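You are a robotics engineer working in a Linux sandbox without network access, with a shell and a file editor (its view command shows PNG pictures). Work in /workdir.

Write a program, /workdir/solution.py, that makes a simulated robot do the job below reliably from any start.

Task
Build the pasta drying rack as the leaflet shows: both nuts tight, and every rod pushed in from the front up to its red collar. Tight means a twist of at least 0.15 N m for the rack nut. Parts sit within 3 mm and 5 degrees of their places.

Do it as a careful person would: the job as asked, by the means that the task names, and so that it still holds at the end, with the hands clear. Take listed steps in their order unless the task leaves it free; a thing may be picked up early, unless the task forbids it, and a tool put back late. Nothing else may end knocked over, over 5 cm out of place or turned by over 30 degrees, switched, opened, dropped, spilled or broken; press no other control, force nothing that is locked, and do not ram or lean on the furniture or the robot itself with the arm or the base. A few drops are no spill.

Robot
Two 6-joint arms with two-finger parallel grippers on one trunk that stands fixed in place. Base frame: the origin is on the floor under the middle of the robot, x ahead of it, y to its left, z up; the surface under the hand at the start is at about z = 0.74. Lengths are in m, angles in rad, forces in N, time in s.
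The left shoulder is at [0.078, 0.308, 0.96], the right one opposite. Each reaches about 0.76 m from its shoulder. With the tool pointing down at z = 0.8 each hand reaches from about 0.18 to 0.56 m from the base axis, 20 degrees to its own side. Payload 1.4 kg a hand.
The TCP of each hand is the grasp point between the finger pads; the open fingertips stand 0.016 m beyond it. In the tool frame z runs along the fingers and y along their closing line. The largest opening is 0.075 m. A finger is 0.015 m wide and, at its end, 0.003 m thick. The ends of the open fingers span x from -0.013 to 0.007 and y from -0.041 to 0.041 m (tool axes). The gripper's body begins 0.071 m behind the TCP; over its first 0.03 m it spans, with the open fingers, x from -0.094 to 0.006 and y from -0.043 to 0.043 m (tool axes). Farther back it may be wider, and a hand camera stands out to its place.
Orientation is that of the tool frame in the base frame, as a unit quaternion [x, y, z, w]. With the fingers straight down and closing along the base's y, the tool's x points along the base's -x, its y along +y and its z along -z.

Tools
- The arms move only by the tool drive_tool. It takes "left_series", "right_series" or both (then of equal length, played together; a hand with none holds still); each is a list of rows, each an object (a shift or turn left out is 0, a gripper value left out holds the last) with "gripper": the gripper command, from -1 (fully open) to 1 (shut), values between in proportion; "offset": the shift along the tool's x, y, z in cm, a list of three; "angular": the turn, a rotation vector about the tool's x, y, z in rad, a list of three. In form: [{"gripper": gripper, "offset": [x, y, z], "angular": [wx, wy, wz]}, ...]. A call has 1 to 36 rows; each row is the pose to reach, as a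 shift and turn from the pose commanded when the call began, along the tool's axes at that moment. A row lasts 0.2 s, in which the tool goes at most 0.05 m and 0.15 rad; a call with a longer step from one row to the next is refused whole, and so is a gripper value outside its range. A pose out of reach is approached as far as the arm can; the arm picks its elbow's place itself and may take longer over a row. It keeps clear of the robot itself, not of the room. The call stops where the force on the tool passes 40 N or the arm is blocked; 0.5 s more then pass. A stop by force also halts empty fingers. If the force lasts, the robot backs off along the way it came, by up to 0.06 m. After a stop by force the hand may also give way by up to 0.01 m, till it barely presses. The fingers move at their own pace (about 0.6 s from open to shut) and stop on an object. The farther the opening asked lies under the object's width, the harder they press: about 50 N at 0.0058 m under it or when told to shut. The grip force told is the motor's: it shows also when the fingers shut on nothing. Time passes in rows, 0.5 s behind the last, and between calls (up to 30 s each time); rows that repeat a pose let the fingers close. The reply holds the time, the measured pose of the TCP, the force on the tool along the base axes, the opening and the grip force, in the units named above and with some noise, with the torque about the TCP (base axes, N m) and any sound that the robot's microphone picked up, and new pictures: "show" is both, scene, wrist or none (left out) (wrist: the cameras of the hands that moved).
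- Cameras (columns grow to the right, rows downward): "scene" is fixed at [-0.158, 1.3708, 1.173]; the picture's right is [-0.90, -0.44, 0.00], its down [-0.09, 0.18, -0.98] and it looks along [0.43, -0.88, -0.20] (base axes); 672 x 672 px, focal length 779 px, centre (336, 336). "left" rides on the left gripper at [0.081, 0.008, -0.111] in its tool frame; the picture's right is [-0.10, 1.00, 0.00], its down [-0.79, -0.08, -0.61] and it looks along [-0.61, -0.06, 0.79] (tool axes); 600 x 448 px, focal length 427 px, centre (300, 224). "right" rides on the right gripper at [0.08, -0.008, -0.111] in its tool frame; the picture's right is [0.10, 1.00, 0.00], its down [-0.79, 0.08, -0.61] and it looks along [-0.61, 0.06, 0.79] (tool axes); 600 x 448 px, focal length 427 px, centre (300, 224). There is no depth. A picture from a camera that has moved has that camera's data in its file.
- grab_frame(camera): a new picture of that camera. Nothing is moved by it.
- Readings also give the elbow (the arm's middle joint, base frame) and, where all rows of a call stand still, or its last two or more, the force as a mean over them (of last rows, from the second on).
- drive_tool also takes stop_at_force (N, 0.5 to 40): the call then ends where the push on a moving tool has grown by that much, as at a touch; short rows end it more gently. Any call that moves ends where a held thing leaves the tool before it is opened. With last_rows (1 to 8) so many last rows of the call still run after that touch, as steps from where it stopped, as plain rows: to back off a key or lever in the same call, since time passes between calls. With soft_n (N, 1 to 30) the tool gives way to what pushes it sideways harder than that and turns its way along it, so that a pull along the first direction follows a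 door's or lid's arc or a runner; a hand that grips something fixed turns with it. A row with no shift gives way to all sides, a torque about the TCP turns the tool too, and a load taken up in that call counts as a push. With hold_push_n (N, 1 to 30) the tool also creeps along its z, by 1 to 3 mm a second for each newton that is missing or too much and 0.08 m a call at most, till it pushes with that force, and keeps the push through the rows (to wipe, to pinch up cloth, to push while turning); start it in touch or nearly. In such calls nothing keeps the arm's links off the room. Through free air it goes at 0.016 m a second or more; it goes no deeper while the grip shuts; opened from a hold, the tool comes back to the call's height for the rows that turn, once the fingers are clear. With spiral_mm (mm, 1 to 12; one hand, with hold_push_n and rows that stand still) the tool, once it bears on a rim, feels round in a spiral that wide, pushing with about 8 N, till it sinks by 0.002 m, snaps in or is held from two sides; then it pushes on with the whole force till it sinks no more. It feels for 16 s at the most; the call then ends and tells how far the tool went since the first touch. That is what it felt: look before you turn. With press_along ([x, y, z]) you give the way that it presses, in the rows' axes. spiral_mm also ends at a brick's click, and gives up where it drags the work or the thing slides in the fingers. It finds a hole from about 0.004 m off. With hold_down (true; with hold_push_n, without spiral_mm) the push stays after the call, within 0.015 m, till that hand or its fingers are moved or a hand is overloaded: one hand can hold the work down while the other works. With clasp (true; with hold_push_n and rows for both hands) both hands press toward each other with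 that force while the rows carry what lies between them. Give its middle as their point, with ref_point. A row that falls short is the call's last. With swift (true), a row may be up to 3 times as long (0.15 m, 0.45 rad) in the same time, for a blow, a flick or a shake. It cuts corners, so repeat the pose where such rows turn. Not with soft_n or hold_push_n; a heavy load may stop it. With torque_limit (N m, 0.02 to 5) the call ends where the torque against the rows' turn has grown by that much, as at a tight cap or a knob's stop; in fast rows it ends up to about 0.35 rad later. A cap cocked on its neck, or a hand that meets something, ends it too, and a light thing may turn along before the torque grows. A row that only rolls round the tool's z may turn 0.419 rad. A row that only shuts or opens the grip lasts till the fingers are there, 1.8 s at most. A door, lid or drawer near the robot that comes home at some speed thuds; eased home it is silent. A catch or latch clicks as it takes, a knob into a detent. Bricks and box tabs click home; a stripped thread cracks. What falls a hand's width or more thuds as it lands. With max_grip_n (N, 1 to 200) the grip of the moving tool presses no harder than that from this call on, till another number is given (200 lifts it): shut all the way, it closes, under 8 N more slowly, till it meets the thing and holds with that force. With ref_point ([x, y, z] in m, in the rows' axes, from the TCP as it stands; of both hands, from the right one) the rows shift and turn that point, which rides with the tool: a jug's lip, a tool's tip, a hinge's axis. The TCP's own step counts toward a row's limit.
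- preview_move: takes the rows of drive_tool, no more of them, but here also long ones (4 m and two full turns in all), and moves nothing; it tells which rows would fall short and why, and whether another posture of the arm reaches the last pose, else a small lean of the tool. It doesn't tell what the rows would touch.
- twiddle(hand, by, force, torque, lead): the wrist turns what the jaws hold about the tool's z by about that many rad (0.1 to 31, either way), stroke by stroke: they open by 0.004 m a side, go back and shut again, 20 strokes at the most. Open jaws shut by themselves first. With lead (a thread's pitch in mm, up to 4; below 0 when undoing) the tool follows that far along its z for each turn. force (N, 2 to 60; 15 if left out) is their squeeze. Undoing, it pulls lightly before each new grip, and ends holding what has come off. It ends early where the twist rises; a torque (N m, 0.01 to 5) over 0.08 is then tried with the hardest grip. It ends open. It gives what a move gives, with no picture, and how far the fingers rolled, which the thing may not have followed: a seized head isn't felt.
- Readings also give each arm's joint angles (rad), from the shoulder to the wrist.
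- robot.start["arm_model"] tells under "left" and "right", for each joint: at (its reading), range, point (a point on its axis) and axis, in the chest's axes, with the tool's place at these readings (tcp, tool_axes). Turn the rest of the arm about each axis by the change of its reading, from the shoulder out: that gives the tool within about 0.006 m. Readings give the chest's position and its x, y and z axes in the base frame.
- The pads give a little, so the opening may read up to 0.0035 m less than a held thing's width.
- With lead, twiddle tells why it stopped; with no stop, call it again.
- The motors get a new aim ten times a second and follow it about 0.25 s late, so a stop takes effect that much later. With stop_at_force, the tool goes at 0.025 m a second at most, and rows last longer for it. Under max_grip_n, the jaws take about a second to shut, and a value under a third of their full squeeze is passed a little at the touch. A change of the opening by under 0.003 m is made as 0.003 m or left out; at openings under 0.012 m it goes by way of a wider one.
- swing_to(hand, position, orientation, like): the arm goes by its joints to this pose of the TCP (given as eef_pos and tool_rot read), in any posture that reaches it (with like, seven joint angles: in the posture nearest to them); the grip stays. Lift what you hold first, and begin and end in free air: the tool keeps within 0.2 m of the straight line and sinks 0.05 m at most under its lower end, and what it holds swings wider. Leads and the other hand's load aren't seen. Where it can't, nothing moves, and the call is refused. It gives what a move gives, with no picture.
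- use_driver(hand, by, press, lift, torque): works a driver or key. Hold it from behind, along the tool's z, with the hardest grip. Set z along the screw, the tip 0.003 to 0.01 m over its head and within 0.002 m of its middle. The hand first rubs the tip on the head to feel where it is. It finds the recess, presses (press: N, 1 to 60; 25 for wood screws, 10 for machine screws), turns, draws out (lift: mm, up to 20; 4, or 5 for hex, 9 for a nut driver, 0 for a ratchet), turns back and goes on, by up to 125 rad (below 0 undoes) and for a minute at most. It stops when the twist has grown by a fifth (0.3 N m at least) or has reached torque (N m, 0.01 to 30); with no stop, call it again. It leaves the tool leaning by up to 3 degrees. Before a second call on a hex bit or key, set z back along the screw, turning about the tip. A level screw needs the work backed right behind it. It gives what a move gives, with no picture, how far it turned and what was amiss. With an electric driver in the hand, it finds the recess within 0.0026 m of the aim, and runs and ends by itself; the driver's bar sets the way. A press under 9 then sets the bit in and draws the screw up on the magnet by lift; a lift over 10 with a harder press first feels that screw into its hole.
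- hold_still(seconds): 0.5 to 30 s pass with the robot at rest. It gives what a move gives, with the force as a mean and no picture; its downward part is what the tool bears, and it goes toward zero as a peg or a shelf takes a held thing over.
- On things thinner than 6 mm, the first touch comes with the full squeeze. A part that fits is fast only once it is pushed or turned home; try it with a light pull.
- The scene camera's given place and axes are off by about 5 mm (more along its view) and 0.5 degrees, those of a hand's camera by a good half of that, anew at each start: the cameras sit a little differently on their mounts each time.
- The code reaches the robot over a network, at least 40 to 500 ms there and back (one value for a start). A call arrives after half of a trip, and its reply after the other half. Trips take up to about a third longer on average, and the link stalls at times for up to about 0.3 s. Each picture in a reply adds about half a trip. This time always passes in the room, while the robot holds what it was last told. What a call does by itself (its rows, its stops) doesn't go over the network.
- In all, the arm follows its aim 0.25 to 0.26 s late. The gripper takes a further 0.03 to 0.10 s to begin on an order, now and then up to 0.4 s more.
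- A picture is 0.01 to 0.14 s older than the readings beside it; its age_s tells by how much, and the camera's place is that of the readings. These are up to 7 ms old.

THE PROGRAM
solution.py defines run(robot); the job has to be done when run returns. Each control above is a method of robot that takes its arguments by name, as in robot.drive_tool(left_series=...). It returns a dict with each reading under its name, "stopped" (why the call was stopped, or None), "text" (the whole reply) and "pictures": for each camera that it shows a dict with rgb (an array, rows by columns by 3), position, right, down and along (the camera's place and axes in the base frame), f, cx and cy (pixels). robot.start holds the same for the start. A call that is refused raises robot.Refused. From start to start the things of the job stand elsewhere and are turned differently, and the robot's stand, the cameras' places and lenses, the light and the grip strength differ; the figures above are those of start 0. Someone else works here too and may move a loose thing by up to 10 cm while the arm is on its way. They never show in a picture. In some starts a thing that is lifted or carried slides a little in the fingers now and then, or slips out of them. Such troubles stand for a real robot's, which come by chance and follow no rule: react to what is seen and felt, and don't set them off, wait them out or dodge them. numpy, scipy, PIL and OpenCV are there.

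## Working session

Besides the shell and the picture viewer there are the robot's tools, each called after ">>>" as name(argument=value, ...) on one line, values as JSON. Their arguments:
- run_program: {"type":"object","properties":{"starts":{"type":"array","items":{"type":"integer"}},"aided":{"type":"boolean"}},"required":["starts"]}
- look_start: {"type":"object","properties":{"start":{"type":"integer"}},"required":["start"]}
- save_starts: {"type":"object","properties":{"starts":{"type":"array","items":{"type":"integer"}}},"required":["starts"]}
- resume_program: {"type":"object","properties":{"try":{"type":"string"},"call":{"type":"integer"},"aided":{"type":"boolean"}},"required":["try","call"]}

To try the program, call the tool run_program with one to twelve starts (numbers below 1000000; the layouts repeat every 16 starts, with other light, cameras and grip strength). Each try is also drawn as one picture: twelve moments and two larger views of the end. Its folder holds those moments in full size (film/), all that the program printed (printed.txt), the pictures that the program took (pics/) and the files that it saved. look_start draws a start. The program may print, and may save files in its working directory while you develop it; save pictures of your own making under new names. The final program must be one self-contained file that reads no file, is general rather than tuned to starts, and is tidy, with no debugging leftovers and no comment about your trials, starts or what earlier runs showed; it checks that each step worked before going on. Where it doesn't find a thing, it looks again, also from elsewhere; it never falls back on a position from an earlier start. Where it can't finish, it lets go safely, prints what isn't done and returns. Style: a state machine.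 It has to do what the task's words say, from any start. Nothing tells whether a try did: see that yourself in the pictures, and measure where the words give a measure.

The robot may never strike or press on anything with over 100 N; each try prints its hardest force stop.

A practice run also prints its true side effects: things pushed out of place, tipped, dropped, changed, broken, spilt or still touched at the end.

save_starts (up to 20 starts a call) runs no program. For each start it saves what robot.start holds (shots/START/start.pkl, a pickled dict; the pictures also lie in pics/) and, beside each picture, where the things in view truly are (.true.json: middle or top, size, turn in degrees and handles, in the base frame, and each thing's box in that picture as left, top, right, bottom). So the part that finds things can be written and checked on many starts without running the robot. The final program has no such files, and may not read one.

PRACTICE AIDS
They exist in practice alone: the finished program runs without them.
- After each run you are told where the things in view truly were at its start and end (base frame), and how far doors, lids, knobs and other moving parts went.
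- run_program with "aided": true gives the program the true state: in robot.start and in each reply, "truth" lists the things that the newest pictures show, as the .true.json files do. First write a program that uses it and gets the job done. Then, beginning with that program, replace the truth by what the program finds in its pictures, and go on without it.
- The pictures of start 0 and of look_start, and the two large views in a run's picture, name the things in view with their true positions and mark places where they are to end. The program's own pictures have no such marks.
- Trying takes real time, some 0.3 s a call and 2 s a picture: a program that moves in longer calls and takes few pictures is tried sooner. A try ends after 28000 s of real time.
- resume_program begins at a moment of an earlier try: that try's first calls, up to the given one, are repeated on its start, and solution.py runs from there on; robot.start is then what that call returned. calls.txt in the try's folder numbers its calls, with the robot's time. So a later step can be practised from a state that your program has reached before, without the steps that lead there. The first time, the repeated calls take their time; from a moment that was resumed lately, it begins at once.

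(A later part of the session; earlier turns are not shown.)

```bash
cd /workdir; cat src/60_skills.py
```

```text
# ---------------------------------------------------------------- grips

# frame: the tool's pose in the part's axes; width: of the part there; opening: of the fingers on the way in.
Grip = namedtuple("Grip", "frame width opening cost")
BACK = pose((0, 0, -0.05))


def grips_of(kind):
    """The ways to hold a part, each for one of its symmetric poses."""
    if kind == "post":
        spots = [(POST_LENGTH - 0.02, 35, 0), (POST_LENGTH - 0.018, 25, 0.2), (POST_LENGTH - 0.025, 47, 0.2),
                 (POST_LENGTH - 0.03, 62, 0.6), (POST_LENGTH - 0.04, 80, 1.2), (0.09, 90, 2), (0.08, 115, 2.5)]
        return [Grip(pose(height * EZ, hand_axes(0, pitch * DEG)) @ pose(-shallow * EZ), POST_SIDE, 0.06,
                     cost + 200 * shallow) for height, pitch, cost in spots for shallow in (0, 0.008)[:1 + (pitch > 50)]]
    if kind == "beam":
        level = [Grip(pose(place * EX, hand_axes((yaw - 90) * DEG, np.pi / 2, roll * DEG)), BEAM_SIZE[2], 0.06,
                      abs(yaw) / 100 + 20 * abs(place))
                 for place in (0, -0.038, 0.038) for yaw in (0, -15, 15, -30, 30) for roll in (-90, 90)]
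        above = [Grip(pose(rotation=turn(tip * DEG * EX))
                      @ pose((place, 0, 0.007 + abs(lean) / 15000 + abs(tip) / 2700), hand_axes(0, lean * DEG)),
                      BEAM_SIZE[1], 0.048 if tip else 0.06, abs(lean - 10) / 40 + abs(tip) / 8 + 6 * abs(place))
                 for place in (-0.065, 0.04) for lean in (15, 0, 30, -15) for tip in (0, -12, 12, -22, 22)]
        return level + above
    if kind == "nut":
        return [Grip(pose((0, 0, 0.012), hand_axes(0, pitch * DEG)) @ pose((0.002, 0, -0.0095)), 2 * NUT_RADIUS, 0.045,
                     abs(pitch - 22) / 30) for pitch in (0, 12, 25, 32, 38)]
    return [Grip(pose((place, 0, 0.005), hand_axes(0, pitch * DEG)), 2 * ROD_RADIUS, 0.021,
                 abs(pitch - 30) / 30 + cost) for place, cost in ((-0.042, 0), (0.02, 1.5))
            for pitch in (30, 15, 42, 0, -20)]


def symmetries_of(kind):
    if kind == "beam":
        return [pose(rotation=turn(np.pi * axis)) for axis in (0 * EX, EZ, EX, EY)]
    axis, count = {"post": (EZ, 4), "nut": (EZ, 18), "rod": (EX, 12)}[kind]
    return [pose(rotation=turn(2 * np.pi * k / count * axis)) for k in range(count)]


# ---------------------------------------------------------------- moving, looking, taking

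LYING = np.array([0.004, 0.004, 0.0001, 0.0002, 0.0002, 2 * DEG])
STANDING = np.array([0.004, 0.004, 0.0005, 0.005, 0.005, DEG])


class Bench:
    """The skills that the steps of the job are made of."""
    # Poses of the left hand: TCP, then yaw, pitch and roll in degrees. The right hand mirrors them.
    HOME = ((0.25, 0.47, 1.0), 15, 10, 0)
    FIRST_VIEWS = [((0.30, 0.45, 0.98), 10, 10, -60), ((0.30, 0.38, 0.93), 10, 15, 0), ((0.27, 0.30, 0.90), -10, 0, 0),
                   ((0.28, 0.28, 0.92), -40, 55, 0), ((0.33, 0.18, 1.0), -30, 40, 40), ((0.30, 0.12, 1.02), -50, 45, -50),
                   ((0.28, 0.15, 0.97), -10, 10, 0), ((0.27, 0.30, 0.98), -35, 15, 0)]

    def __init__(self, robot):
        self.robot = robot
        self.world = World(robot)
        self.arms = list(self.world.arms.values())
        self.base, self.beam, self.rest = (self.world.all(kind)[0] for kind in ("base", "beam", "rest"))
        self.posts, self.nuts, self.rods = (self.world.all(kind) for kind in ("post", "nut", "rod"))
        self.homes = {arm: self.posture(arm, self.HOME) for arm in self.arms}
        self.random = np.random.default_rng(0)

    # ---- motion

    @staticmethod
    def posture(arm, view):
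        (x, y, z), yaw, pitch, roll = view
        axes = hand_axes(arm.sign * yaw * DEG, pitch * DEG, arm.sign * roll * DEG)
        return arm.solve(pose((x, arm.sign * y, z), axes))

    def held(self, arm):
        return next((part for part in self.world.known() if part.parent is arm), None)

    def follow(self, arm, path, opening=None, pace=1.0):
        if path is None:
            raise Setback("a pose is out of the %s arm's reach" % arm.side)
        reply = arm.drive(path, opening, pace)
        if reply["stopped"]:
            raise Setback("the %s arm was stopped: %s" % (arm.side, reply["stopped"]))

    def go(self, arm, joints, opening=None):
        """Goes to a posture by a free way."""
        if joints is None:
            raise Setback("a pose is out of the %s arm's reach" % arm.side)
        widest = max(arm.opening, opening or 0)
        path = Space(self.world, arm, opening=widest).route(joints)
        if path is None and self.is_idle(arm.partner) and joints is not self.homes[arm]:
            self.park(arm.partner)
            path = Space(self.world, arm, opening=widest).route(joints)
        self.follow(arm, path, opening)
        if np.abs(arm.joints - joints).max() > 0.06:
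            dbg('re-anchor', mm(arm.joints - joints))
            arm.command = arm.joints.copy()
            self.follow(arm, [joints])

    def glide(self, arm, *goals, pace=0.6):
        """Goes in straight lines."""
        self.follow(arm, arm.line(goals), pace=pace)

    def is_idle(self, arm):
        return self.held(arm) is None and not arm.engaged

    def park(self, arm):
        if np.abs(arm.joints - self.homes[arm]).max() > 0.1:
            self.go(arm, self.homes[arm], None if self.held(arm) else MAX_OPENING)

    def make_room(self, arm, postures):
        if self.is_idle(arm.partner) and Space(self.world, arm).partner_gap(postures) < 0.03:
            self.park(arm.partner)

    def reach(self, space, tools, least=0.001):
        """Postures for a run of tool poses and a cost for their awkwardness, or None."""
        postures = []
        for tool in tools:
            postures.append(space.arm.solve(tool, postures[-1] if postures else None, margin=0.05))
            if postures[-1] is None:
                return None
        if not all(space.gap(joints) > least for joints in postures):
            return None
        slack = np.minimum(postures - space.arm.limits[:, 0], space.arm.limits[:, 1] - postures).min(0)
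        return postures, float(np.maximum(0, [0.3, 0.3, 0.9, 0.25, 0.5, 0.3] - slack).sum() * 4)

    def room(self, arm, opening=None, carried=(), ignore=()):
        """The space as it will be with the other arm parked."""
        others = [part for part in self.world.known() if isinstance(part.parent, Arm)]
        return Space(self.world, arm, list(ignore) + others, list(carried), opening, self.homes[arm.partner])

    # ---- looking

    def watch(self, arm, target, postures=(), elevation=30, distance=0.22, facing=None):
        """Takes a picture of a place, from the side of facing if that can be, clear of the other arm's postures."""
        world = self.world
        spaces = [Space(world, arm, opening=0.07, partner_at=joints) for joints in [None, *postures]]
        near = heading(arm.points[0] - target)
        wanted = near if facing is None else heading(facing)
        options = itertools.product(near + np.arange(-100, 101, 12.5) * DEG, (10, 22, 35, 50, 65), (0, 0.05, 0.11, 0.19))
        for azimuth, rise, farther in sorted(options, key=lambda o: abs(wrap(o[0] - wanted)) * 1.5
                                             + abs(o[1] - elevation) / 25 + o[2] / 0.08):
            eye = target + (distance + farther) * (turn(azimuth * EZ) @ turn(-rise * DEG * EY))[:, 0]
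            axes = hand_axes(azimuth + np.pi, (62 - rise) * DEG)
            joints = arm.solve(pose(eye - axes @ arm.seat[:3, 3], axes), margin=0.06)
            if joints is None or not spaces[0].in_sight(eye, target):
                continue
            path = all(space.gap(joints) > 0.018 for space in spaces) and spaces[0].route(joints)
            if path:
                self.follow(arm, path, 0.07)
                return world.look(arm.side)
        return None

    def track(self, camera, spreads):
        """Looks, allowing that some parts have shifted by their spreads, or by much more if they fit badly."""
        world = self.world
        picture = world.grab(camera)
        for part, spread in spreads.items():
            world.loosen(part, spread)
        world.update(picture)
        for part in spreads:
            if part.expected > 10 and part.share() < 0.45:
                world.recover(picture, part)
        return picture

    def find_base(self, plan):
        reachable = np.array(list(itertools.product(np.arange(0.27, 0.65, 0.005), np.arange(-0.3, 0.3, 0.005))))
        score, place, yaw = plan.bar(plan.evidence("brown", TABLE + 0.024), *BASE_SIZE[:2], reachable)
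        dbg('base', score, place)
        if score > 0.5:
            yaw = np.pi / 2 + wrap(yaw - np.pi / 2, np.pi)
            self.world.put(self.base, flat(*place, TABLE + BASE_SIZE[2] / 2, yaw), LYING * [5, 5, 1, 1, 1, 2])

    def admit(self, kind, frame, spread, plan, least=0.45):
        """Takes a guess for a missing part if its outline is there and it is not a known one."""
        world = self.world
        part = next((part for part in world.all(kind) if part.frame is None), None)
        others = [world.where(other)[:3, 3] for other in world.all(kind) if other.frame is not None]
        apart = 0.012 if kind == "rod" else 0.024
        if part and all(norm(other - frame[:3, 3]) > apart for other in others):
            share = world.trial(part, frame, spread, plan.pictures)
            dbg('admit', kind, frame[:2, 3], dg(heading(frame[:3, 0])), '%.2f' % share, part.expected)
            if share < least or any(norm(other - world.where(part)[:3, 3]) < apart for other in others):
                world.forget(part)

    def find_parts(self, plan):
        missing = {part.kind for part in self.world.parts if part.frame is None}
        if "post" in missing:
            layers = np.array([plan.evidence("wood", TABLE + height) for height in (0.04, 0.065, 0.09, 0.13, 0.17)])
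            for a, b in itertools.combinations(plan.spots((layers.min(0) + layers.mean(0)) / 2, 0.012, 0.2)[:4], 2):
                if abs(norm(a - b) - 0.18) < 0.02:
                    yaw = heading(a - b)
                    for place in (a, b):
                        self.admit("post", flat(*place, TABLE + REST_SIZE[2], yaw), STANDING, plan)
                    self.admit("rest", flat(*(a + b) / 2, TABLE + REST_SIZE[2] / 2, yaw), LYING, plan)
        if "beam" in missing:
            score, place, yaw = plan.bar(plan.evidence("wood", TABLE + 0.018), *BEAM_SIZE[:2])
            if score > 0.6:
                self.admit("beam", flat(*place, TABLE + BEAM_SIZE[2] / 2, yaw), LYING, plan)
        if "nut" in missing:
            for place in plan.spots(plan.evidence("green", TABLE + 0.014), 0.012, 0.0):
                self.admit("nut", flat(*place, TABLE, 0), LYING, plan)
        if "rod" in missing:
            wood = np.maximum(plan.evidence("wood", ROD_LEVEL), plan.evidence("red", ROD_LEVEL))
            collar = (COLLAR_BACK + COLLAR_FRONT) / 2
            for place in plan.spots(plan.evidence("red", ROD_LEVEL), 0.005, -0.5):
                near = place + np.array(list(itertools.product((-0.002, 0, 0.002), repeat=2)))
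                score, place, yaw = plan.bar(wood, 2 * ROD_HALF, ROD_RADIUS, near, -collar)
                if score > 0.6:
                    self.admit("rod", flat(*place, ROD_LEVEL, yaw) @ pose(-collar * EX),
                               [0.003, 0.003, 0.0003, 0.002, 0.002, 2 * DEG], plan)

    def missing(self):
        return [part for part in self.world.parts if part.frame is None and part.kind not in ("rest", "fingers")]

    def first_look(self):
        """Finds the base, and with it the gross errors of the arms; then the other parts and the fine ones."""
        world = self.world
        for arm in self.arms:
            self.go(arm, self.homes[arm], MAX_OPENING)
        pictures = [world.grab("scene")]
        for arm in self.arms:
            for view in self.FIRST_VIEWS:
                self.go(arm, self.posture(arm, view))
                pictures.append(world.grab(arm.side))
            self.park(arm)
            world.fit_seat(arm, [picture for picture in pictures if picture.camera == arm.side])
        self.find_base(Map(pictures))
        world.calibrate(pictures, 60)
        for widest in (15, 8):
            self.find_parts(Map(pictures))
            world.calibrate(pictures, widest)
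        return pictures

    def search(self, pictures, around, tries=16):
        """Looks over the table, least seen places near around first, till no part is missing."""
        places = np.array(list(itertools.product((0.25, 0.36, 0.47, 0.58), np.arange(-0.55, 0.56, 0.11))))
        remote = np.linalg.norm(places[:, None] - np.array(around)[:, :2], axis=2).min(1) / 0.25
        for _ in range(tries):
            if not self.missing():
                return
            best = np.argmin(Map(pictures).views(places) + remote)
            remote[best] += 1
            for arm in sorted(filter(self.is_idle, self.arms), key=lambda arm: -arm.sign * places[best, 1]):
                picture = self.watch(arm, np.r_[places[best], TABLE], elevation=65, distance=0.3)
                if picture:
                    pictures.append(picture)
                    self.find_parts(Map(pictures))
                    break

    # ---- taking

    def pick_options(self, part, choices):
        """Those of the choices (cost, arm, grip) in which the part can be taken where it is, best first."""
        frame, options = self.world.where(part), []
        spaces = {(arm, grip.opening): self.room(arm, grip.opening) for _, arm, grip in choices}
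        for cost, arm, grip in sorted(choices, key=lambda choice: choice[0]):
            if len(options) >= 4 and cost > sorted(option[0] for option in options)[3]:
                break
            for symmetry in symmetries_of(part.kind):
                tool = frame @ symmetry @ grip.frame
                if tool[2, 2] > 0.1 or (part.kind != "beam" and abs(tool[2, 1]) > 0.2):
                    continue
                found = self.reach(spaces[arm, grip.opening], [tool, tool @ BACK])
                if found and arm.solve(shifted(tool, 0.05 * EZ), found[0][0]) is not None:
                    options.append((cost + found[1], arm, grip, symmetry))
        return sorted(options, key=lambda option: option[0])

    def meet(self, giver, between):
        """A pose of the giver's tool, easy on both arms, with the other tool at between from it."""
        arms = giver, giver.partner
        place = self.random.uniform((0.27, -0.12, 0.88), (0.45, 0.12, 1.15))
        easy = np.concatenate([(0.6 * arm.sign, 0, 1.9, 0, np.pi / 2, 0) for arm in arms])
        easy += self.random.normal(0, 1, 12) * np.tile([0.2, 0.2, 0.2, 0.5, 0.4, 0.9], 2)
        joints, weights = easy.copy(), np.r_[[100] * 3, [30] * 3, [12] * 3, np.tile([1, 0.5, 1, 1, 1.5, 0.7], 2)]
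        for _ in range(12):
            (first, *screws), (second, *others) = arms[0].nominal(joints[:6]), arms[1].nominal(joints[6:])
            goal = first @ between
            own, other = (np.hstack([cross(axes, frame[:3, 3] - points), axes]).T
                          for frame, (points, axes) in ((goal, screws), (second, others)))
            slopes = np.vstack([np.hstack([-own, other]), np.hstack([0 * own, other])[:3], np.eye(12)])
            miss = np.r_[difference(goal, second), place - second[:3, 3], easy - joints]
            step = np.linalg.lstsq(slopes * weights[:, None], miss * weights, rcond=None)[0]
            joints += step / max(1, np.abs(step).max() / 0.6)
        return arms[0].nominal(joints[:6])[0]

    def plan_hand_over(self, giver, tool, grip_frame, part, choices):
        """Cost, a posture of the giver, whose tool is now so turned, and the grip and symmetry in which the
        other hand can take the part there in one of the choices. None if there is none."""
        taker, options = giver.partner, []
        pairs = [(cost, grip, symmetry, inverse(grip_frame) @ symmetry @ grip.frame)
                 for cost, arm, grip in choices if arm is taker for symmetry in symmetries_of(part.kind)]
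        pairs = [pair for pair in pairs if giver.hand_gap(pair[3], pair[1].opening) > 0.012]
        carrying = self.room(giver, carried=[(part, inverse(grip_frame))], opening=0.06)
        for count in range(600 if pairs else 0):
            if len(options) >= 8 or (options and count > 150):
                break
            cost, grip, symmetry, between = pairs[int(len(pairs) * self.random.random() ** 2)]
            meeting = self.meet(giver, between)
            given = self.reach(carrying, [meeting, meeting @ BACK], 0.02)
            if given:
                space = Space(self.world, taker, [part], [], grip.opening, given[0][0])
                space.add(part, meeting @ inverse(grip_frame))
                taken = self.reach(space, [meeting @ between, meeting @ between @ BACK], 0.002)
                if taken:
                    swing = norm(difference(meeting, tool)[3:])
                    options.append((cost + given[1] + taken[1] + swing, given[0][0], grip, symmetry))
        dbg('hand-over options', len(pairs), len(options), count if pairs else None, [round(o[0], 2) for o in options])
        return min(options, key=lambda option: option[0]) if options else None

    def confirm(self, arm, part):
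        """Looks at a part that is about to be taken; it may have been moved."""
        lying = not isinstance(part.parent, Arm)
        self.track(arm.side, {part: np.array([1, 1, 0, 0, 0, 5] if lying else [1, 1, 1, 5, 5, 5]) * 0.0005})
        dbg('confirm', part.kind, part.matched, part.expected)
        if part.expected > 12 and part.share() < 0.25:
            raise Setback("the %s is not where it was" % part.kind)

    def grasp(self, arm, part, grip, symmetry):
        world = self.world
        world.relabel(part, symmetry)

        def goal():
            return world.where(part) @ grip.frame

        postures = [arm.solve(goal() @ BACK), arm.solve(goal())]
        self.make_room(arm, [joints for joints in postures if joints is not None])
        self.go(arm, postures[0], grip.opening)
        self.confirm(arm, part)
        self.glide(arm, goal() @ pose((0, 0, -0.025)))
        self.confirm(arm, part)
        arm.engaged = True
        self.glide(arm, goal() @ pose((0, 0, -0.015)), goal(), pace=0.4)
        arm.settle(goal(), close=0.0013, square=0.03, tries=3)
        width = arm.set_fingers(0)
        dbg('grasp', part.kind, arm.side, 'width', mm(width), 'miss', mm((inverse(goal()) @ arm.tool())[:3, 3]))
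        if not -0.005 < width - grip.width < 0.009:
            raise Setback("the %s hand did not get hold of the %s" % (arm.side, part.kind))
        giver, place = part.parent, world.where(part)
        frame = shifted(place, arm.tool()[:3, 1] * ((arm.tool()[:3, 3] - goal()[:3, 3]) @ arm.tool()[:3, 1]))
        world.put(part, frame, [0.0012] * 3 + [0.025] * 3, arm)
        arm.load, arm.grip, arm.engaged = MASS[part.kind], grip, False
        if isinstance(giver, Arm):
            self.let_go(giver, 0.06)
        else:
            self.glide(arm, shifted(arm.tool(), 0.05 * EZ), pace=0.4)
        self.check_hold(arm)

    def check_hold(self, arm):
        part = self.held(arm)
        if arm.opening < 0.5 * arm.grip.width:
            self.world.forget(part)
            arm.load = 0
            raise Setback("the %s slipped out of the %s hand" % (part.kind, arm.side))
        self.track(arm.side, {part: np.array([0.0005] * 3 + [0.005] * 3)})

    def let_go(self, arm, opening, away=BACK):
        arm.load, arm.engaged = 0, True
        arm.set_fingers(opening)
        self.glide(arm, arm.tool() @ away)
        arm.engaged = False

    def fetch(self, part, finals):
        """Gets the part into one of the final grips (cost, arm, grip), from hand to hand if need be."""
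        finals = sorted(finals, key=lambda choice: choice[0])
        every = sorted(((grip.cost, arm, grip) for arm in self.arms for grip in grips_of(part.kind)),
                       key=lambda choice: choice[0])
        plan = None
        if not isinstance(part.parent, Arm):
            options = self.pick_options(part, finals)
            if not options:
                options = [option for arm in self.arms
                           for option in self.pick_options(part, [choice for choice in every if choice[1] is arm])[:2]]
                if not options:
                    raise Setback("the %s is out of reach" % part.kind)
                plans = [(option, self.plan_hand_over(option[1], self.world.where(part) @ option[3] @ option[2].frame,
                                                      option[2].frame, part, finals)) for option in options]
                option, plan = min(plans, key=lambda pair: pair[0][0] + (pair[1][0] if pair[1] else 100))
                options = [option]
            dbg('fetch', part.kind, options[0][1].side, 'cost %.2f' % options[0][0], mm(options[0][2].frame[:3, 3]))
            self.grasp(options[0][1], part, *options[0][2:])
        for _ in range(3):
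            giver = part.parent
            if any(arm is giver and np.allclose(grip.frame, giver.grip.frame) for _, arm, grip in finals):
                return giver
            grip_frame = inverse(part.frame)
            plan = (plan or self.plan_hand_over(giver, giver.tool(), grip_frame, part, finals)
                    or self.plan_hand_over(giver, giver.tool(), grip_frame, part, every))
            if plan is None:
                break
            self.make_room(giver, plan[1:2])
            self.go(giver, plan[1])
            self.check_hold(giver)
            self.track("scene", {part: np.zeros(6)})
            self.grasp(giver.partner, part, *plan[2:])
            plan = None
        raise Setback("no grip on the %s lets it be put in" % part.kind)
```

```bash
cd /workdir; cat src/70_job.py; cat dev/x11.py; cat dev/devwrap.py dev/hooks.py dev/xl.py
```

```text
# ---------------------------------------------------------------- the job

SLIDE = np.array([0.0003] * 3 + [0.004] * 3)
NUDGED = np.array([0.0002, 0.0002, 0, 0, 0, 0.001])


class Job(Bench):
    """The leaflet's steps as a state machine: each state does a piece of work and names the next state."""

    def survey(self):
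        pictures = self.first_look()
        if self.base.frame is not None:
            frame = self.world.where(self.base)
            self.search(pictures, apply(frame, [(end * 0.33, out, 0) for end in (-1, 1) for out in (-0.04, 0.13)]))

    def final_grips(self, part, seat, way, grips, turns=(np.eye(4),)):
        """The grips (cost, arm, grip) in which a hand can bring the part to its seat along way and draw back."""
        finals = []
        for arm, grip in itertools.product(self.arms, grips):
            space, costs = self.room(arm, grip.opening, ignore=[part]), []
            for symmetry in turns:
                tool = seat @ symmetry @ grip.frame
                found = self.reach(space, [tool, shifted(tool, -way), tool @ BACK], 0.003)
                costs += [found[1]] if found else []
            finals += [(grip.cost + min(costs), arm, grip)] if costs else []
        return finals

    def sight(self, arm, part, points, postures, elevation, facings):
        """Has the other hand and the room's camera look till the held part's place against the rack is sure."""
        world = self.world
        self.track("scene", {part: SLIDE, self.base: NUDGED})
        for count, facing in enumerate(facings):
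            doubts = [norm(world.doubt(part, self.base, point)[:3]) for point in points]
            dbg('doubts', mm(doubts))
            if count and max(doubts) < 0.0008:
                break
            self.watch(arm.partner, points[int(np.argmax(doubts))], postures, elevation, facing=facing)
            if part.expected > 10 and part.share() < 0.45:
                self.track(arm.partner.side, {part: SLIDE})

    def feed(self, arm, goal, way, point, limit, step=0.006):
        """Works the tool to goal along way, pushing harder while it does not get on. Returns what is left."""
        force, left = 0.0, np.inf
        while force <= limit:
            now = (goal[:3, 3] - arm.tool()[:3, 3]) @ way
            dbg('   feed left', mm(now), 'force', force, arm.force)
            if now < 0.0005:
                break
            force += 2.5 if now > left - 0.25 * step else 0
            left = now
            joints = arm.solve(shifted(goal, -way * max(0, left - step)), arm.joints, margin=0.01)
            if joints is None or arm.lean(joints, force * way, point, 2)["stopped"]:
                break
        return (goal[:3, 3] - arm.tool()[:3, 3]) @ way

    # ---- posts

    def socket(self, end):
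        return self.world.where(self.base) @ pose((end * HALF_SPAN, 0, BASE_SIZE[2] / 2))

    def fit_post(self):
        world = self.world
        taken = [np.sign(post.frame[0, 3]) for post in self.posts if post.placed]
        loose = [post for post in self.posts if not post.placed]
        end = next(end for end in (1, -1) if end not in taken)
        post = min(loose, key=lambda post: norm(world.where(post)[:3, 3] - self.socket(end)[:3, 3]))
        turns = symmetries_of("post")
        arm = self.fetch(post, self.final_grips(post, self.socket(end), -0.04 * EZ, grips_of("post"), turns))
        space = self.room(arm, arm.grip.opening)
        ways = [(self.reach(space, [self.socket(end) @ symmetry @ pose(height * EZ) @ inverse(post.frame)
                                    for height in (0, 0.035)], -0.005), symmetry) for symmetry in turns]
        (postures, _), symmetry = min((way for way in ways if way[0]), key=lambda way: way[0][1])

        def goal(height):
            return shifted(self.socket(end) @ symmetry, height * EZ) @ inverse(post.frame)

        def tip_miss():
            return apply(inverse(self.socket(end)) @ world.where(post), -TENON_LENGTH * EZ)

        self.make_room(arm, postures)
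        self.go(arm, postures[1])
        self.check_hold(arm)
        arm.engaged = True
        rim = self.socket(end)[:3, 3] + 0.012 * EZ
        across = apply(self.socket(end), [(-end, 0.3, 0), (-0.3 * end, 1, 0), (-end, -0.5, 0)]) - rim
        self.sight(arm, post, [rim], postures, 35, across)
        for attempt in range(5):
            for _ in range(3):
                self.glide(arm, goal(TENON_LENGTH + 0.005), pace=0.3)
                arm.settle(goal(TENON_LENGTH + 0.005), self.socket(end)[:3, 3] + 0.005 * EZ)
                self.track(arm.partner.side, {post: SLIDE / 2})
                dbg('post tip', mm(tip_miss()))
                if norm(tip_miss()[:2]) < 0.0012:
                    break
            left = self.feed(arm, goal(0), -EZ, self.socket(end)[:3, 3], 8)
            if left < 0.003:
                break
            self.track(arm.partner.side, {post: SLIDE * 3, self.base: NUDGED * 3})
            dbg('post stuck', mm(left), mm(tip_miss()))
        else:
            raise Setback("the post does not go into its socket")
        arm.lean(arm.joints, -12 * EZ, self.socket(end)[:3, 3])
        arm.lean(arm.joints, 0 * EZ)
        world.put(post, self.socket(end) @ symmetry, [0.0003, 0.0003, 0.0005, 0.01, 0.01, 0.01], self.base)
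        self.let_go(arm, 0.06)
        for camera in (arm.partner.side, arm.side, "scene"):
            self.track(camera, {post: np.zeros(6), self.base: NUDGED})
        dbg('post in', mm(post.frame[:3, 3]), dg(rotvec(post.frame[:3, :3] @ symmetry[:3, :3].T)))
        post.placed = True

    # ---- beam

    def beam_seat(self):
        right, left = sorted((apply(self.world.where(post), POST_LENGTH * EZ) for post in self.posts),
                             key=lambda top: top[1])
        return flat(*((left + right) / 2 + BEAM_SIZE[2] / 2 * EZ), heading(left - right))

    def fit_beam(self):
        world, beam = self.world, self.beam
        grips = [grip for grip in grips_of("beam") if grip.width == BEAM_SIZE[2]]
        arm = self.fetch(beam, self.final_grips(beam, self.beam_seat(), -0.06 * EZ, grips))

        def goal(height):
            return shifted(self.beam_seat(), height * EZ) @ inverse(beam.frame)

        def tips():
            return apply(self.beam_seat(), [(end * HALF_SPAN, 0, STUD_LENGTH - BEAM_SIZE[2] / 2) for end in (-1, 1)])

        def misses():
            return apply(world.where(beam), [(end * HALF_SPAN, 0, -BEAM_SIZE[2] / 2) for end in (-1, 1)]) - tips()

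        postures = [arm.solve(goal(height)) for height in (0, STUD_LENGTH + 0.018)]
        self.make_room(arm, postures)
        self.go(arm, postures[1])
        self.check_hold(arm)
        arm.engaged = True
        self.sight(arm, beam, tips(), postures, 15, [None, -EX, arm.sign * -EY])
        for attempt in range(5):
            for _ in range(3):
                self.glide(arm, goal(STUD_LENGTH + 0.006), pace=0.3)
                arm.settle(goal(STUD_LENGTH + 0.006), square=0.006)
                self.track(arm.partner.side, {beam: SLIDE / 2})
                self.track("scene", {})
                dbg('beam misses', mm(misses()).ravel())
                if np.linalg.norm(misses()[:, :2], axis=1).max() < 0.0016:
                    break
            left = self.feed(arm, goal(0), -EZ, None, 8)
            dbg('beam misses', mm(misses()).ravel())
            if left < 0.003:
                break
            self.track(arm.partner.side, {beam: SLIDE * 3, self.base: NUDGED * 3})
            dbg('beam stuck', mm(left), mm(misses()).ravel())
        else:
            raise Setback("the beam does not go over the studs")
        arm.lean(arm.joints, 0 * EZ)
        world.put(beam, self.beam_seat(), [0.001, 0.001, 0.0005, 0.01, 0.003, 0.004], self.base)
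        self.let_go(arm, 0.06)
        for camera in (arm.partner.side, arm.side, "scene"):
            self.track(camera, {beam: np.zeros(6), self.base: NUDGED})
        dbg('beam on', mm(beam.frame[:3, 3]), dg(rotvec(beam.frame[:3, :3])))
        beam.placed = True

    # ---- nuts

    def nut_seat(self, post):
        return pose(apply(self.world.where(post), (POST_LENGTH + BEAM_SIZE[2]) * EZ))

    def stroke(self, arm, grip, post):
        """The cost and the headings of the widest easy clockwise stroke of a leaning hand about a post's stud."""
        seat, space = self.nut_seat(post), self.room(arm, grip.opening, ignore=self.nuts)
        yaws = heading(seat[:3, 3] - arm.points[0]) + np.arange(60, -61, -15) * DEG
        tools = [seat @ pose(rotation=turn(yaw * EZ)) @ grip.frame for yaw in yaws]
        costs = [(self.reach(space, [tool, shifted(tool, 0.025 * EZ)], -0.003) or (0, np.inf))[1] for tool in tools]
        return min(((max(costs[first:first + count + 1]) + 6 / count, yaws[first:first + count + 1])
                    for count in (2, 4, 6, 8) for first in range(len(yaws) - count)), key=lambda stroke: stroke[0])

    def turning_grips(self, post):
        finals = [(grip.cost + self.stroke(arm, grip, post)[0], arm, grip)
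                  for arm in self.arms for grip in grips_of("nut")]
        return sorted((final for final in finals if final[0] < np.inf), key=lambda final: final[0])

    def fit_nut(self):
        world = self.world
        bare = [post for post in self.posts if not any(nut.parent is post for nut in self.nuts)]
        loose = [nut for nut in self.nuts if nut.parent not in self.posts]
        post = max(bare, key=lambda post: world.where(post)[1, 3])
        nut = max(loose, key=lambda nut: world.where(nut)[1, 3])
        arm = self.fetch(nut, self.turning_grips(post))
        yaws = self.stroke(arm, arm.grip, post)[1]

        def goal(height, yaw=yaws[0]):
            return self.nut_seat(post) @ pose(height * EZ, turn(yaw * EZ)) @ inverse(nut.frame)

        def miss():
            return world.where(nut)[:3, 3] - self.nut_seat(post)[:3, 3]

        postures = [arm.solve(goal(0.03))] + [arm.solve(goal(0, yaw)) for yaw in yaws[::2]]
        self.make_room(arm, postures)
        self.go(arm, postures[0])
        self.check_hold(arm)
        arm.engaged = True
        tip = self.nut_seat(post)[:3, 3] + STUD_FREE * EZ
        self.sight(arm, nut, [tip + 0.006 * EZ], postures, 10, [-arm.sign * EY - 0.3 * EX, -EX])
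        for attempt in range(5):
            for _ in range(3):
                self.glide(arm, goal(STUD_FREE + 0.004), pace=0.3)
                arm.settle(goal(STUD_FREE + 0.004), tip)
                self.track(arm.partner.side, {nut: SLIDE / 2})
                dbg('nut miss', mm(miss()))
                if norm(miss()[:2]) < 0.001:
                    break
            left = self.feed(arm, goal(0), -EZ, tip, 2.5, 0.004)
            dbg('nut left', mm(left), mm(miss()))
            if left < THREAD + 0.0025 and norm(miss()[:2]) < 0.004:
                break
            self.track(arm.partner.side, {nut: SLIDE * 3, self.base: NUDGED * 3})
        else:
            raise Setback("the nut does not go over the stud")
        arm.drive(arm.line([goal(left, yaw) for yaw in yaws[1:]]), pace=0.7, push=-2 * EZ)
        world.put(nut, shifted(self.nut_seat(post), THREAD * EZ), [0.0003, 0.0003, 0.001, 0.005, 0.005, 0], post)
        arm.load = 0
        self.run_down(arm, arm.grip, nut, yaws)

    def run_down(self, arm, grip, nut, yaws):
        """Turns a nut stroke by stroke till it is tight. The hand is about it, at the end of a stroke."""
        post, turns = nut.parent, 0.0

        def goal(yaw):
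            height = max(0.0, THREAD - PITCH * turns) + 0.0005
            return self.nut_seat(post) @ pose(height * EZ, turn(yaw * EZ)) @ grip.frame

        def regrip(stop, force):
            arm.set_fingers(2 * NUT_RADIUS + 0.008)
            now = (yaws[-1] + wrap(difference(arm.tool(), goal(yaws[-1]))[5] - 1) + 1)
            self.glide(arm, *map(goal, np.linspace(now, stop, 9)), pace=1.3)
            if norm(difference(goal(stop), arm.tool())[:3]) > 0.002:
                arm.settle(goal(stop), close=0.0015, square=0.03, tries=2)
            if abs(arm.set_fingers(0, force) - 2 * NUT_RADIUS) > 0.004:
                raise Setback("the %s hand lost the nut" % arm.side)

        for count in itertools.count():
            regrip(yaws[0], 22)
            reply = arm.drive(arm.line([goal(yaw) for yaw in yaws[1:]]), pace=1.1, push=-1.5 * EZ, torque_limit=0.2)
            turns += wrap(difference(goal(yaws[0]), arm.tool())[5] - 1) / (2 * np.pi) + 1 / (2 * np.pi)
            dbg('stroke', count, 'turns %.2f' % turns, reply['clock'], mm(difference(arm.tool(), goal(yaws[-1]))[:3]), mm(arm.opening), arm.torque[2])
            if reply["stopped"] or arm.torque[2] > 0.22 or turns > THREAD / PITCH + 1:
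                regrip(yaws[max(0, len(yaws) // 2 - 1)], 200)
                if self.wring(arm, goal):
                    break
            if turns > THREAD / PITCH + 4:
                raise Setback("the nut does not get tight")
            if count % 5 == 4:
                self.track(arm.side, {self.base: NUDGED})
        self.world.put(nut, self.nut_seat(post), [0.0003, 0.0003, 0.0005, 0.005, 0.005, 0], post)
        self.let_go(arm, 0.045, inverse(arm.tool()) @ shifted(arm.tool(), 0.025 * EZ))
        nut.placed = True

    @staticmethod
    def wring(arm, goal):
        """Twists the nut in the hand with well over the torque that is asked for. Returns whether it withstood."""
        tight, yaw = False, difference(arm.tool(), goal(0))[5]
        for _ in range(9):
            arm.lean(arm.solve(goal(yaw), arm.joints), 0 * EZ, rows=4, twist=-0.6)
            before, yaw = yaw, difference(arm.tool(), goal(0))[5]
            dbg('   wring', dg(before - yaw), arm.torque[2])
            tight = before - yaw < 0.4 * DEG or (before - yaw < 1.2 * DEG and arm.torque[2] > 0.4)
            if tight:
                break
        arm.lean(arm.solve(goal(yaw), arm.joints), 0 * EZ)
        return tight

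    # ---- rods

    def rod_seat(self, hole):
        return self.world.where(self.beam) @ pose(hole * EX, turn(-np.pi / 2 * EZ))

def rack(robot):
    robot.grab_frame(camera='scene')
    return ' '.join('%s %s %s/%s' % (t['name'].split()[1], t['centre'], t['yaw'], t['tilt']) for t in robot.last['truth'] if t['name'] in ('rack base', 'rack beam') or (t['name'] == 'drying rod' and t['centre'][2] > 0.8))
def dev_main(robot):
    self = job = auto_job(robot); world = self.world
    arm = self.arms[0]
    self.let_go(arm, 0.045, inverse(arm.tool()) @ shifted(arm.tool(), 0.025 * EZ))
    for a in self.arms: self.park(a)
    hole = HOLES[3]; STROKE = ROD_HALF + BEAM_SIZE[1] / 2
    def way(): return self.rod_seat(hole)[:3, 0]
    rod = min(self.rods, key=lambda r: abs(world.where(r)[1, 3] + 0.31))
    finals = self.final_grips(rod, self.rod_seat(hole), (STROKE + 0.015) * way(), [g for g in grips_of('rod') if g.frame[0, 3] < 0])
    dbg([(round(f[0], 2), f[1].side) for f in finals])
    arm = self.fetch(rod, finals)
    def goal(out): return shifted(self.rod_seat(hole), -out * way()) @ inverse(rod.frame)
    def miss(): return apply(inverse(self.rod_seat(hole)) @ world.where(rod), ROD_HALF * EX) + BEAM_SIZE[1] / 2 * EX
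    postures = [arm.solve(goal(h)) for h in (0, 0.07, STROKE + 0.015)]
    self.make_room(arm, postures); self.go(arm, postures[-1]); self.check_hold(arm); arm.engaged = True
    mouth = apply(self.rod_seat(hole), -BEAM_SIZE[1] / 2 * EX)
    dbg('own doubt', mm(world.doubt(rod, self.beam, mouth)))
    self.sight(arm, rod, [mouth - 0.01 * way()], postures, 30, [-EY * arm.sign - 0.5 * EX, -EX])
    dbg(mm(world.doubt(rod, self.beam, mouth)), rack(robot))
    for _ in range(3):
        self.glide(arm, goal(STROKE + 0.004), pace=0.3)
        arm.settle(goal(STROKE + 0.004), mouth - 0.004 * way())
        self.track(arm.partner.side, {rod: SLIDE / 2})
        dbg('rod miss', mm(miss()), dg(difference(arm.tool(), goal(0))[3:]), rack(robot))
        if norm(miss()[1:]) < 0.001: break
    dump_job(job, 'c%d' % robot.n)
    for out in (STROKE - 0.006, STROKE - 0.02, STROKE - 0.04, 0.06, 0.02, 0.006, 0):
        left = self.feed(arm, goal(out), way(), None, 2.5)
        dbg('to', mm(out), 'left', mm(left), mm(miss()), dg(difference(arm.tool(), goal(0))[3:]), rack(robot))
        dump_job(job, 'c%d' % robot.n)
        if left > 0.003: break
    self.track(arm.partner.side, {rod: SLIDE / 2})


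# ---------------------------------------------------------------- DEV ONLY
import pickle, os, sys, traceback, time
np.set_printoptions(precision=4, suppress=True, linewidth=170)
_LOG = []
def dbg(*a):
    with open('dbg.txt', 'a') as f: print(*a, file=f)
def mm(v): return (np.asarray(v) * 1000).round(1)
def dg(v): return np.degrees(v).round(2)
class Rec:
    def __init__(s, r):
        s._r = r; s.Refused = r.Refused; s.start = r.start; s.n = 0; s.last = r.start; s.truth = {}
        _LOG.append(('start', None, s._pack(r.start)))
    def _pack(s, rep):
        for t in rep.get('truth', []): s.truth.setdefault(t['name'], [])
        out = dict(rep)
        out['pictures'] = {c: dict(p, rgb=cv2.imencode('.png', p['rgb'], [cv2.IMWRITE_PNG_COMPRESSION, 1])[1]) for c, p in rep.get('pictures', {}).items()}
        return out
    def __getattr__(s, name):
        if name.startswith('_'): raise AttributeError(name)
        def f(**kw):
            rep = getattr(s._r, name)(**kw); s.n += 1; s.last = rep
            _LOG.append((name, kw, s._pack(rep)))
            head = rep['text'].split('clock:')[0].strip()
            if name != 'grab_frame' and (rep.get('stopped') or head or 'sound' in rep['text']):
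                dbg('   [call %d %s t=%s] stopped=%s | %s | %s' % (s.n, name, rep.get('clock'), rep.get('stopped'), head, [l for l in rep['text'].split('\n') if 'sound' in l]))
            return rep
        return f
    def __getstate__(s): return {'n': s.n}
    def __setstate__(s, d): s.__dict__.update(d)
def dump_job(job, name):
    class P(pickle.Pickler):
        def reducer_override(self, o):
            if isinstance(o, type) and o.__name__ in globals() and globals()[o.__name__] is o: return getattr, (_NS(), o.__name__)
            if isinstance(o, _NS): return __import__, ('_solns',)
            return NotImplemented
    with open('%s.job' % name, 'wb') as f: P(f).dump(job)
class _NS: pass
def load_job(path, robot):
    import types
    m = types.ModuleType('_solns'); m.__dict__.update(globals()); sys.modules['_solns'] = m
    job = pickle.load(open(path, 'rb')); robot.n = job.robot.n
    job.robot = job.world.robot = robot
    for side, arm in job.world.arms.items(): arm.robot = robot; arm.errors = job.world.state[job.world.blocks[side]]
    for p in job.world.parts: q = Part(p.kind, p.block); p.shapes, p.solids, p.cloud = q.shapes, q.solids, q.cloud
    return job
_run = globals().get('run')
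def run(robot):
    r = Rec(robot); t0 = time.time()
    try: (globals().get('dev_main') or _run)(r)
    except Exception: dbg(traceback.format_exc()); print(traceback.format_exc()[-600:])
    finally:
        pickle.dump(_LOG, open('log.pkl', 'wb')); dbg('real s', round(time.time() - t0), 'calls', r.n)

_update = World.update
_PICN = [0]
def draw_fit(world, picture, S=1):
    im = cv2.resize(np.clip(picture.image, 0, 255).astype(np.uint8), None, fx=S, fy=S, interpolation=cv2.INTER_CUBIC)
    cs, _ = cv2.findContours((picture.depth < 5).astype(np.uint8), cv2.RETR_LIST, cv2.CHAIN_APPROX_SIMPLE)
    cv2.drawContours(im, [c * S for c in cs], -1, (0, 120, 255), 1)
    frames = {part: world.where(part) for part in world.known()}
    for part in world.known():
        for pixels, depths, normals, shape, _ in world.edge_points(picture, part, frames):
            off, sc = picture.find_edges(pixels, depths, normals, shape, np.full(len(pixels), 3))
            for u, ok in zip(pixels, ((sc > 0.2) & (np.abs(off) < 1.5)).any(1)):
                cv2.circle(im, tuple(np.round(((u + 0.5) * S - 0.5) * 16).astype(int).tolist()), int(10 * S), (0, 255, 0) if ok else (255, 0, 255), -1, cv2.LINE_AA, 4)
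    return im
def _upd(self, picture):
    before = picture.frame.copy(); t0 = time.process_time()
    _update(self, picture)
    d = difference(picture.frame, before)
    agg = {}
    for p in self.known():
        if p.expected: agg.setdefault(p.kind, []).append('%d/%d' % (p.matched, p.expected))
    _PICN[0] += 1
    dbg('  pic %d c%d %s jump %s %s %.1fs' % (_PICN[0], self.robot.n, picture.camera, mm(d[:3]), dg(d[3:]), time.process_time() - t0), ' '.join(k + ':' + ','.join(v) for k, v in agg.items()))
    os.makedirs('fit', exist_ok=True); cv2.imwrite('fit/%03d.jpg' % _PICN[0], draw_fit(self, picture)[..., ::-1], [cv2.IMWRITE_JPEG_QUALITY, 92])
World.update = _upd
def truth_report(job, kinds=None):
    names = {'base': 'rack base', 'beam': 'rack beam', 'post': 'rack post', 'nut': 'rack nut', 'rod': 'drying rod', 'rest': 'post rest'}
    tr = job.robot.last.get('truth', [])
    for p in job.world.known():
        if kinds and p.kind not in kinds: continue
        T = job.world.where(p); c = apply(T, {'post': (0, 0, 0.104), 'nut': (0, 0, 0.01)}.get(p.kind, (0, 0, 0)))
        cand = [t for t in tr if t['name'] == names[p.kind]]
        if cand:
            t = min(cand, key=lambda t: norm(c - t['centre']))
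            dbg('   truth', p.kind, t['centre'], t['yaw'], t['tilt'], 'est-true', mm(c - t['centre']), 'yaw', dg(heading(T[:3, 0])))
        else: dbg('   est', p.kind, c)

def aim_camera(arm, target, azimuth, elevation, distance, below=10):
    """tool pose that puts the camera at azimuth/elevation (deg) from target"""
    way = np.array([np.cos(azimuth * DEG) * np.cos(elevation * DEG), np.sin(azimuth * DEG) * np.cos(elevation * DEG), np.sin(elevation * DEG)])
    axes = hand_axes(azimuth * DEG + np.pi, (90 - elevation + below - 37.7) * DEG)
    return pose(np.array(target) + distance * way - axes @ arm.camera_seat()[:3, 3], axes)
def watch(job, arm, target, azimuth, elevation=20, distance=0.22, below=10):
    best = None
    for da in (0, -10, 10, -20, 20, -35, 35, -50, 50):
        for de in (0, 10, -10, 20):
            for dd in (0, 0.04, 0.08, 0.13):
                q = arm.solve(aim_camera(arm, target, azimuth + da, elevation + de, distance + dd, below))
                cost = abs(da) / 20 + abs(de) / 15 + dd / 0.04
                if q is not None and (best is None or cost < best[0]) and Space(job.world, arm).gap(q) > 0.02: best = cost, q, (da, de, dd)
    dbg('watch', best and best[2])
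    job.go(arm, best[1]); return job.world.look(arm.side)
def hold(job, arm, part, spread=(0.001, 0.001, 0.001, 0.02, 0.02, 0.02)):
    job.world.put(part, job.world.where(part), np.array(spread), arm)
def tr(job, name):
    for t in job.robot.last.get('truth', []):
        if name in t['name']: dbg('   T', {k: v for k, v in t.items() if k not in ('box', 'size')})
def st(arm, tag=''):
    T = arm.tool(); dbg(tag, 'c%d' % arm.robot.n, arm.side, 'tcp', mm(T[:3, 3]), 'lag', mm(arm.command - arm.joints), 'F', arm.force, 'T', arm.torque, 'open', mm(arm.opening))
def auto_job(robot):
    import glob
    for f in sorted(glob.glob('/workdir/runs/*/c*.job'), reverse=True):
        if f < '/workdir/runs/012': break
        n = os.path.basename(f)[1:-4]
        for l in open(os.path.dirname(f) + '/calls.txt'):
            w = l.split()
            if w and w[0] == n and abs(float(w[1]) - robot.start['clock']) < 0.06:
                job = load_job(f, robot)
                if all(np.abs(np.array(robot.start[a.side + '_joint angles'])[a.live] - a.joints).max() < 0.01 for a in job.arms):
                    dbg('loaded', f); return job
    raise Exception('no job for clock %s' % robot.start['clock'])
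```

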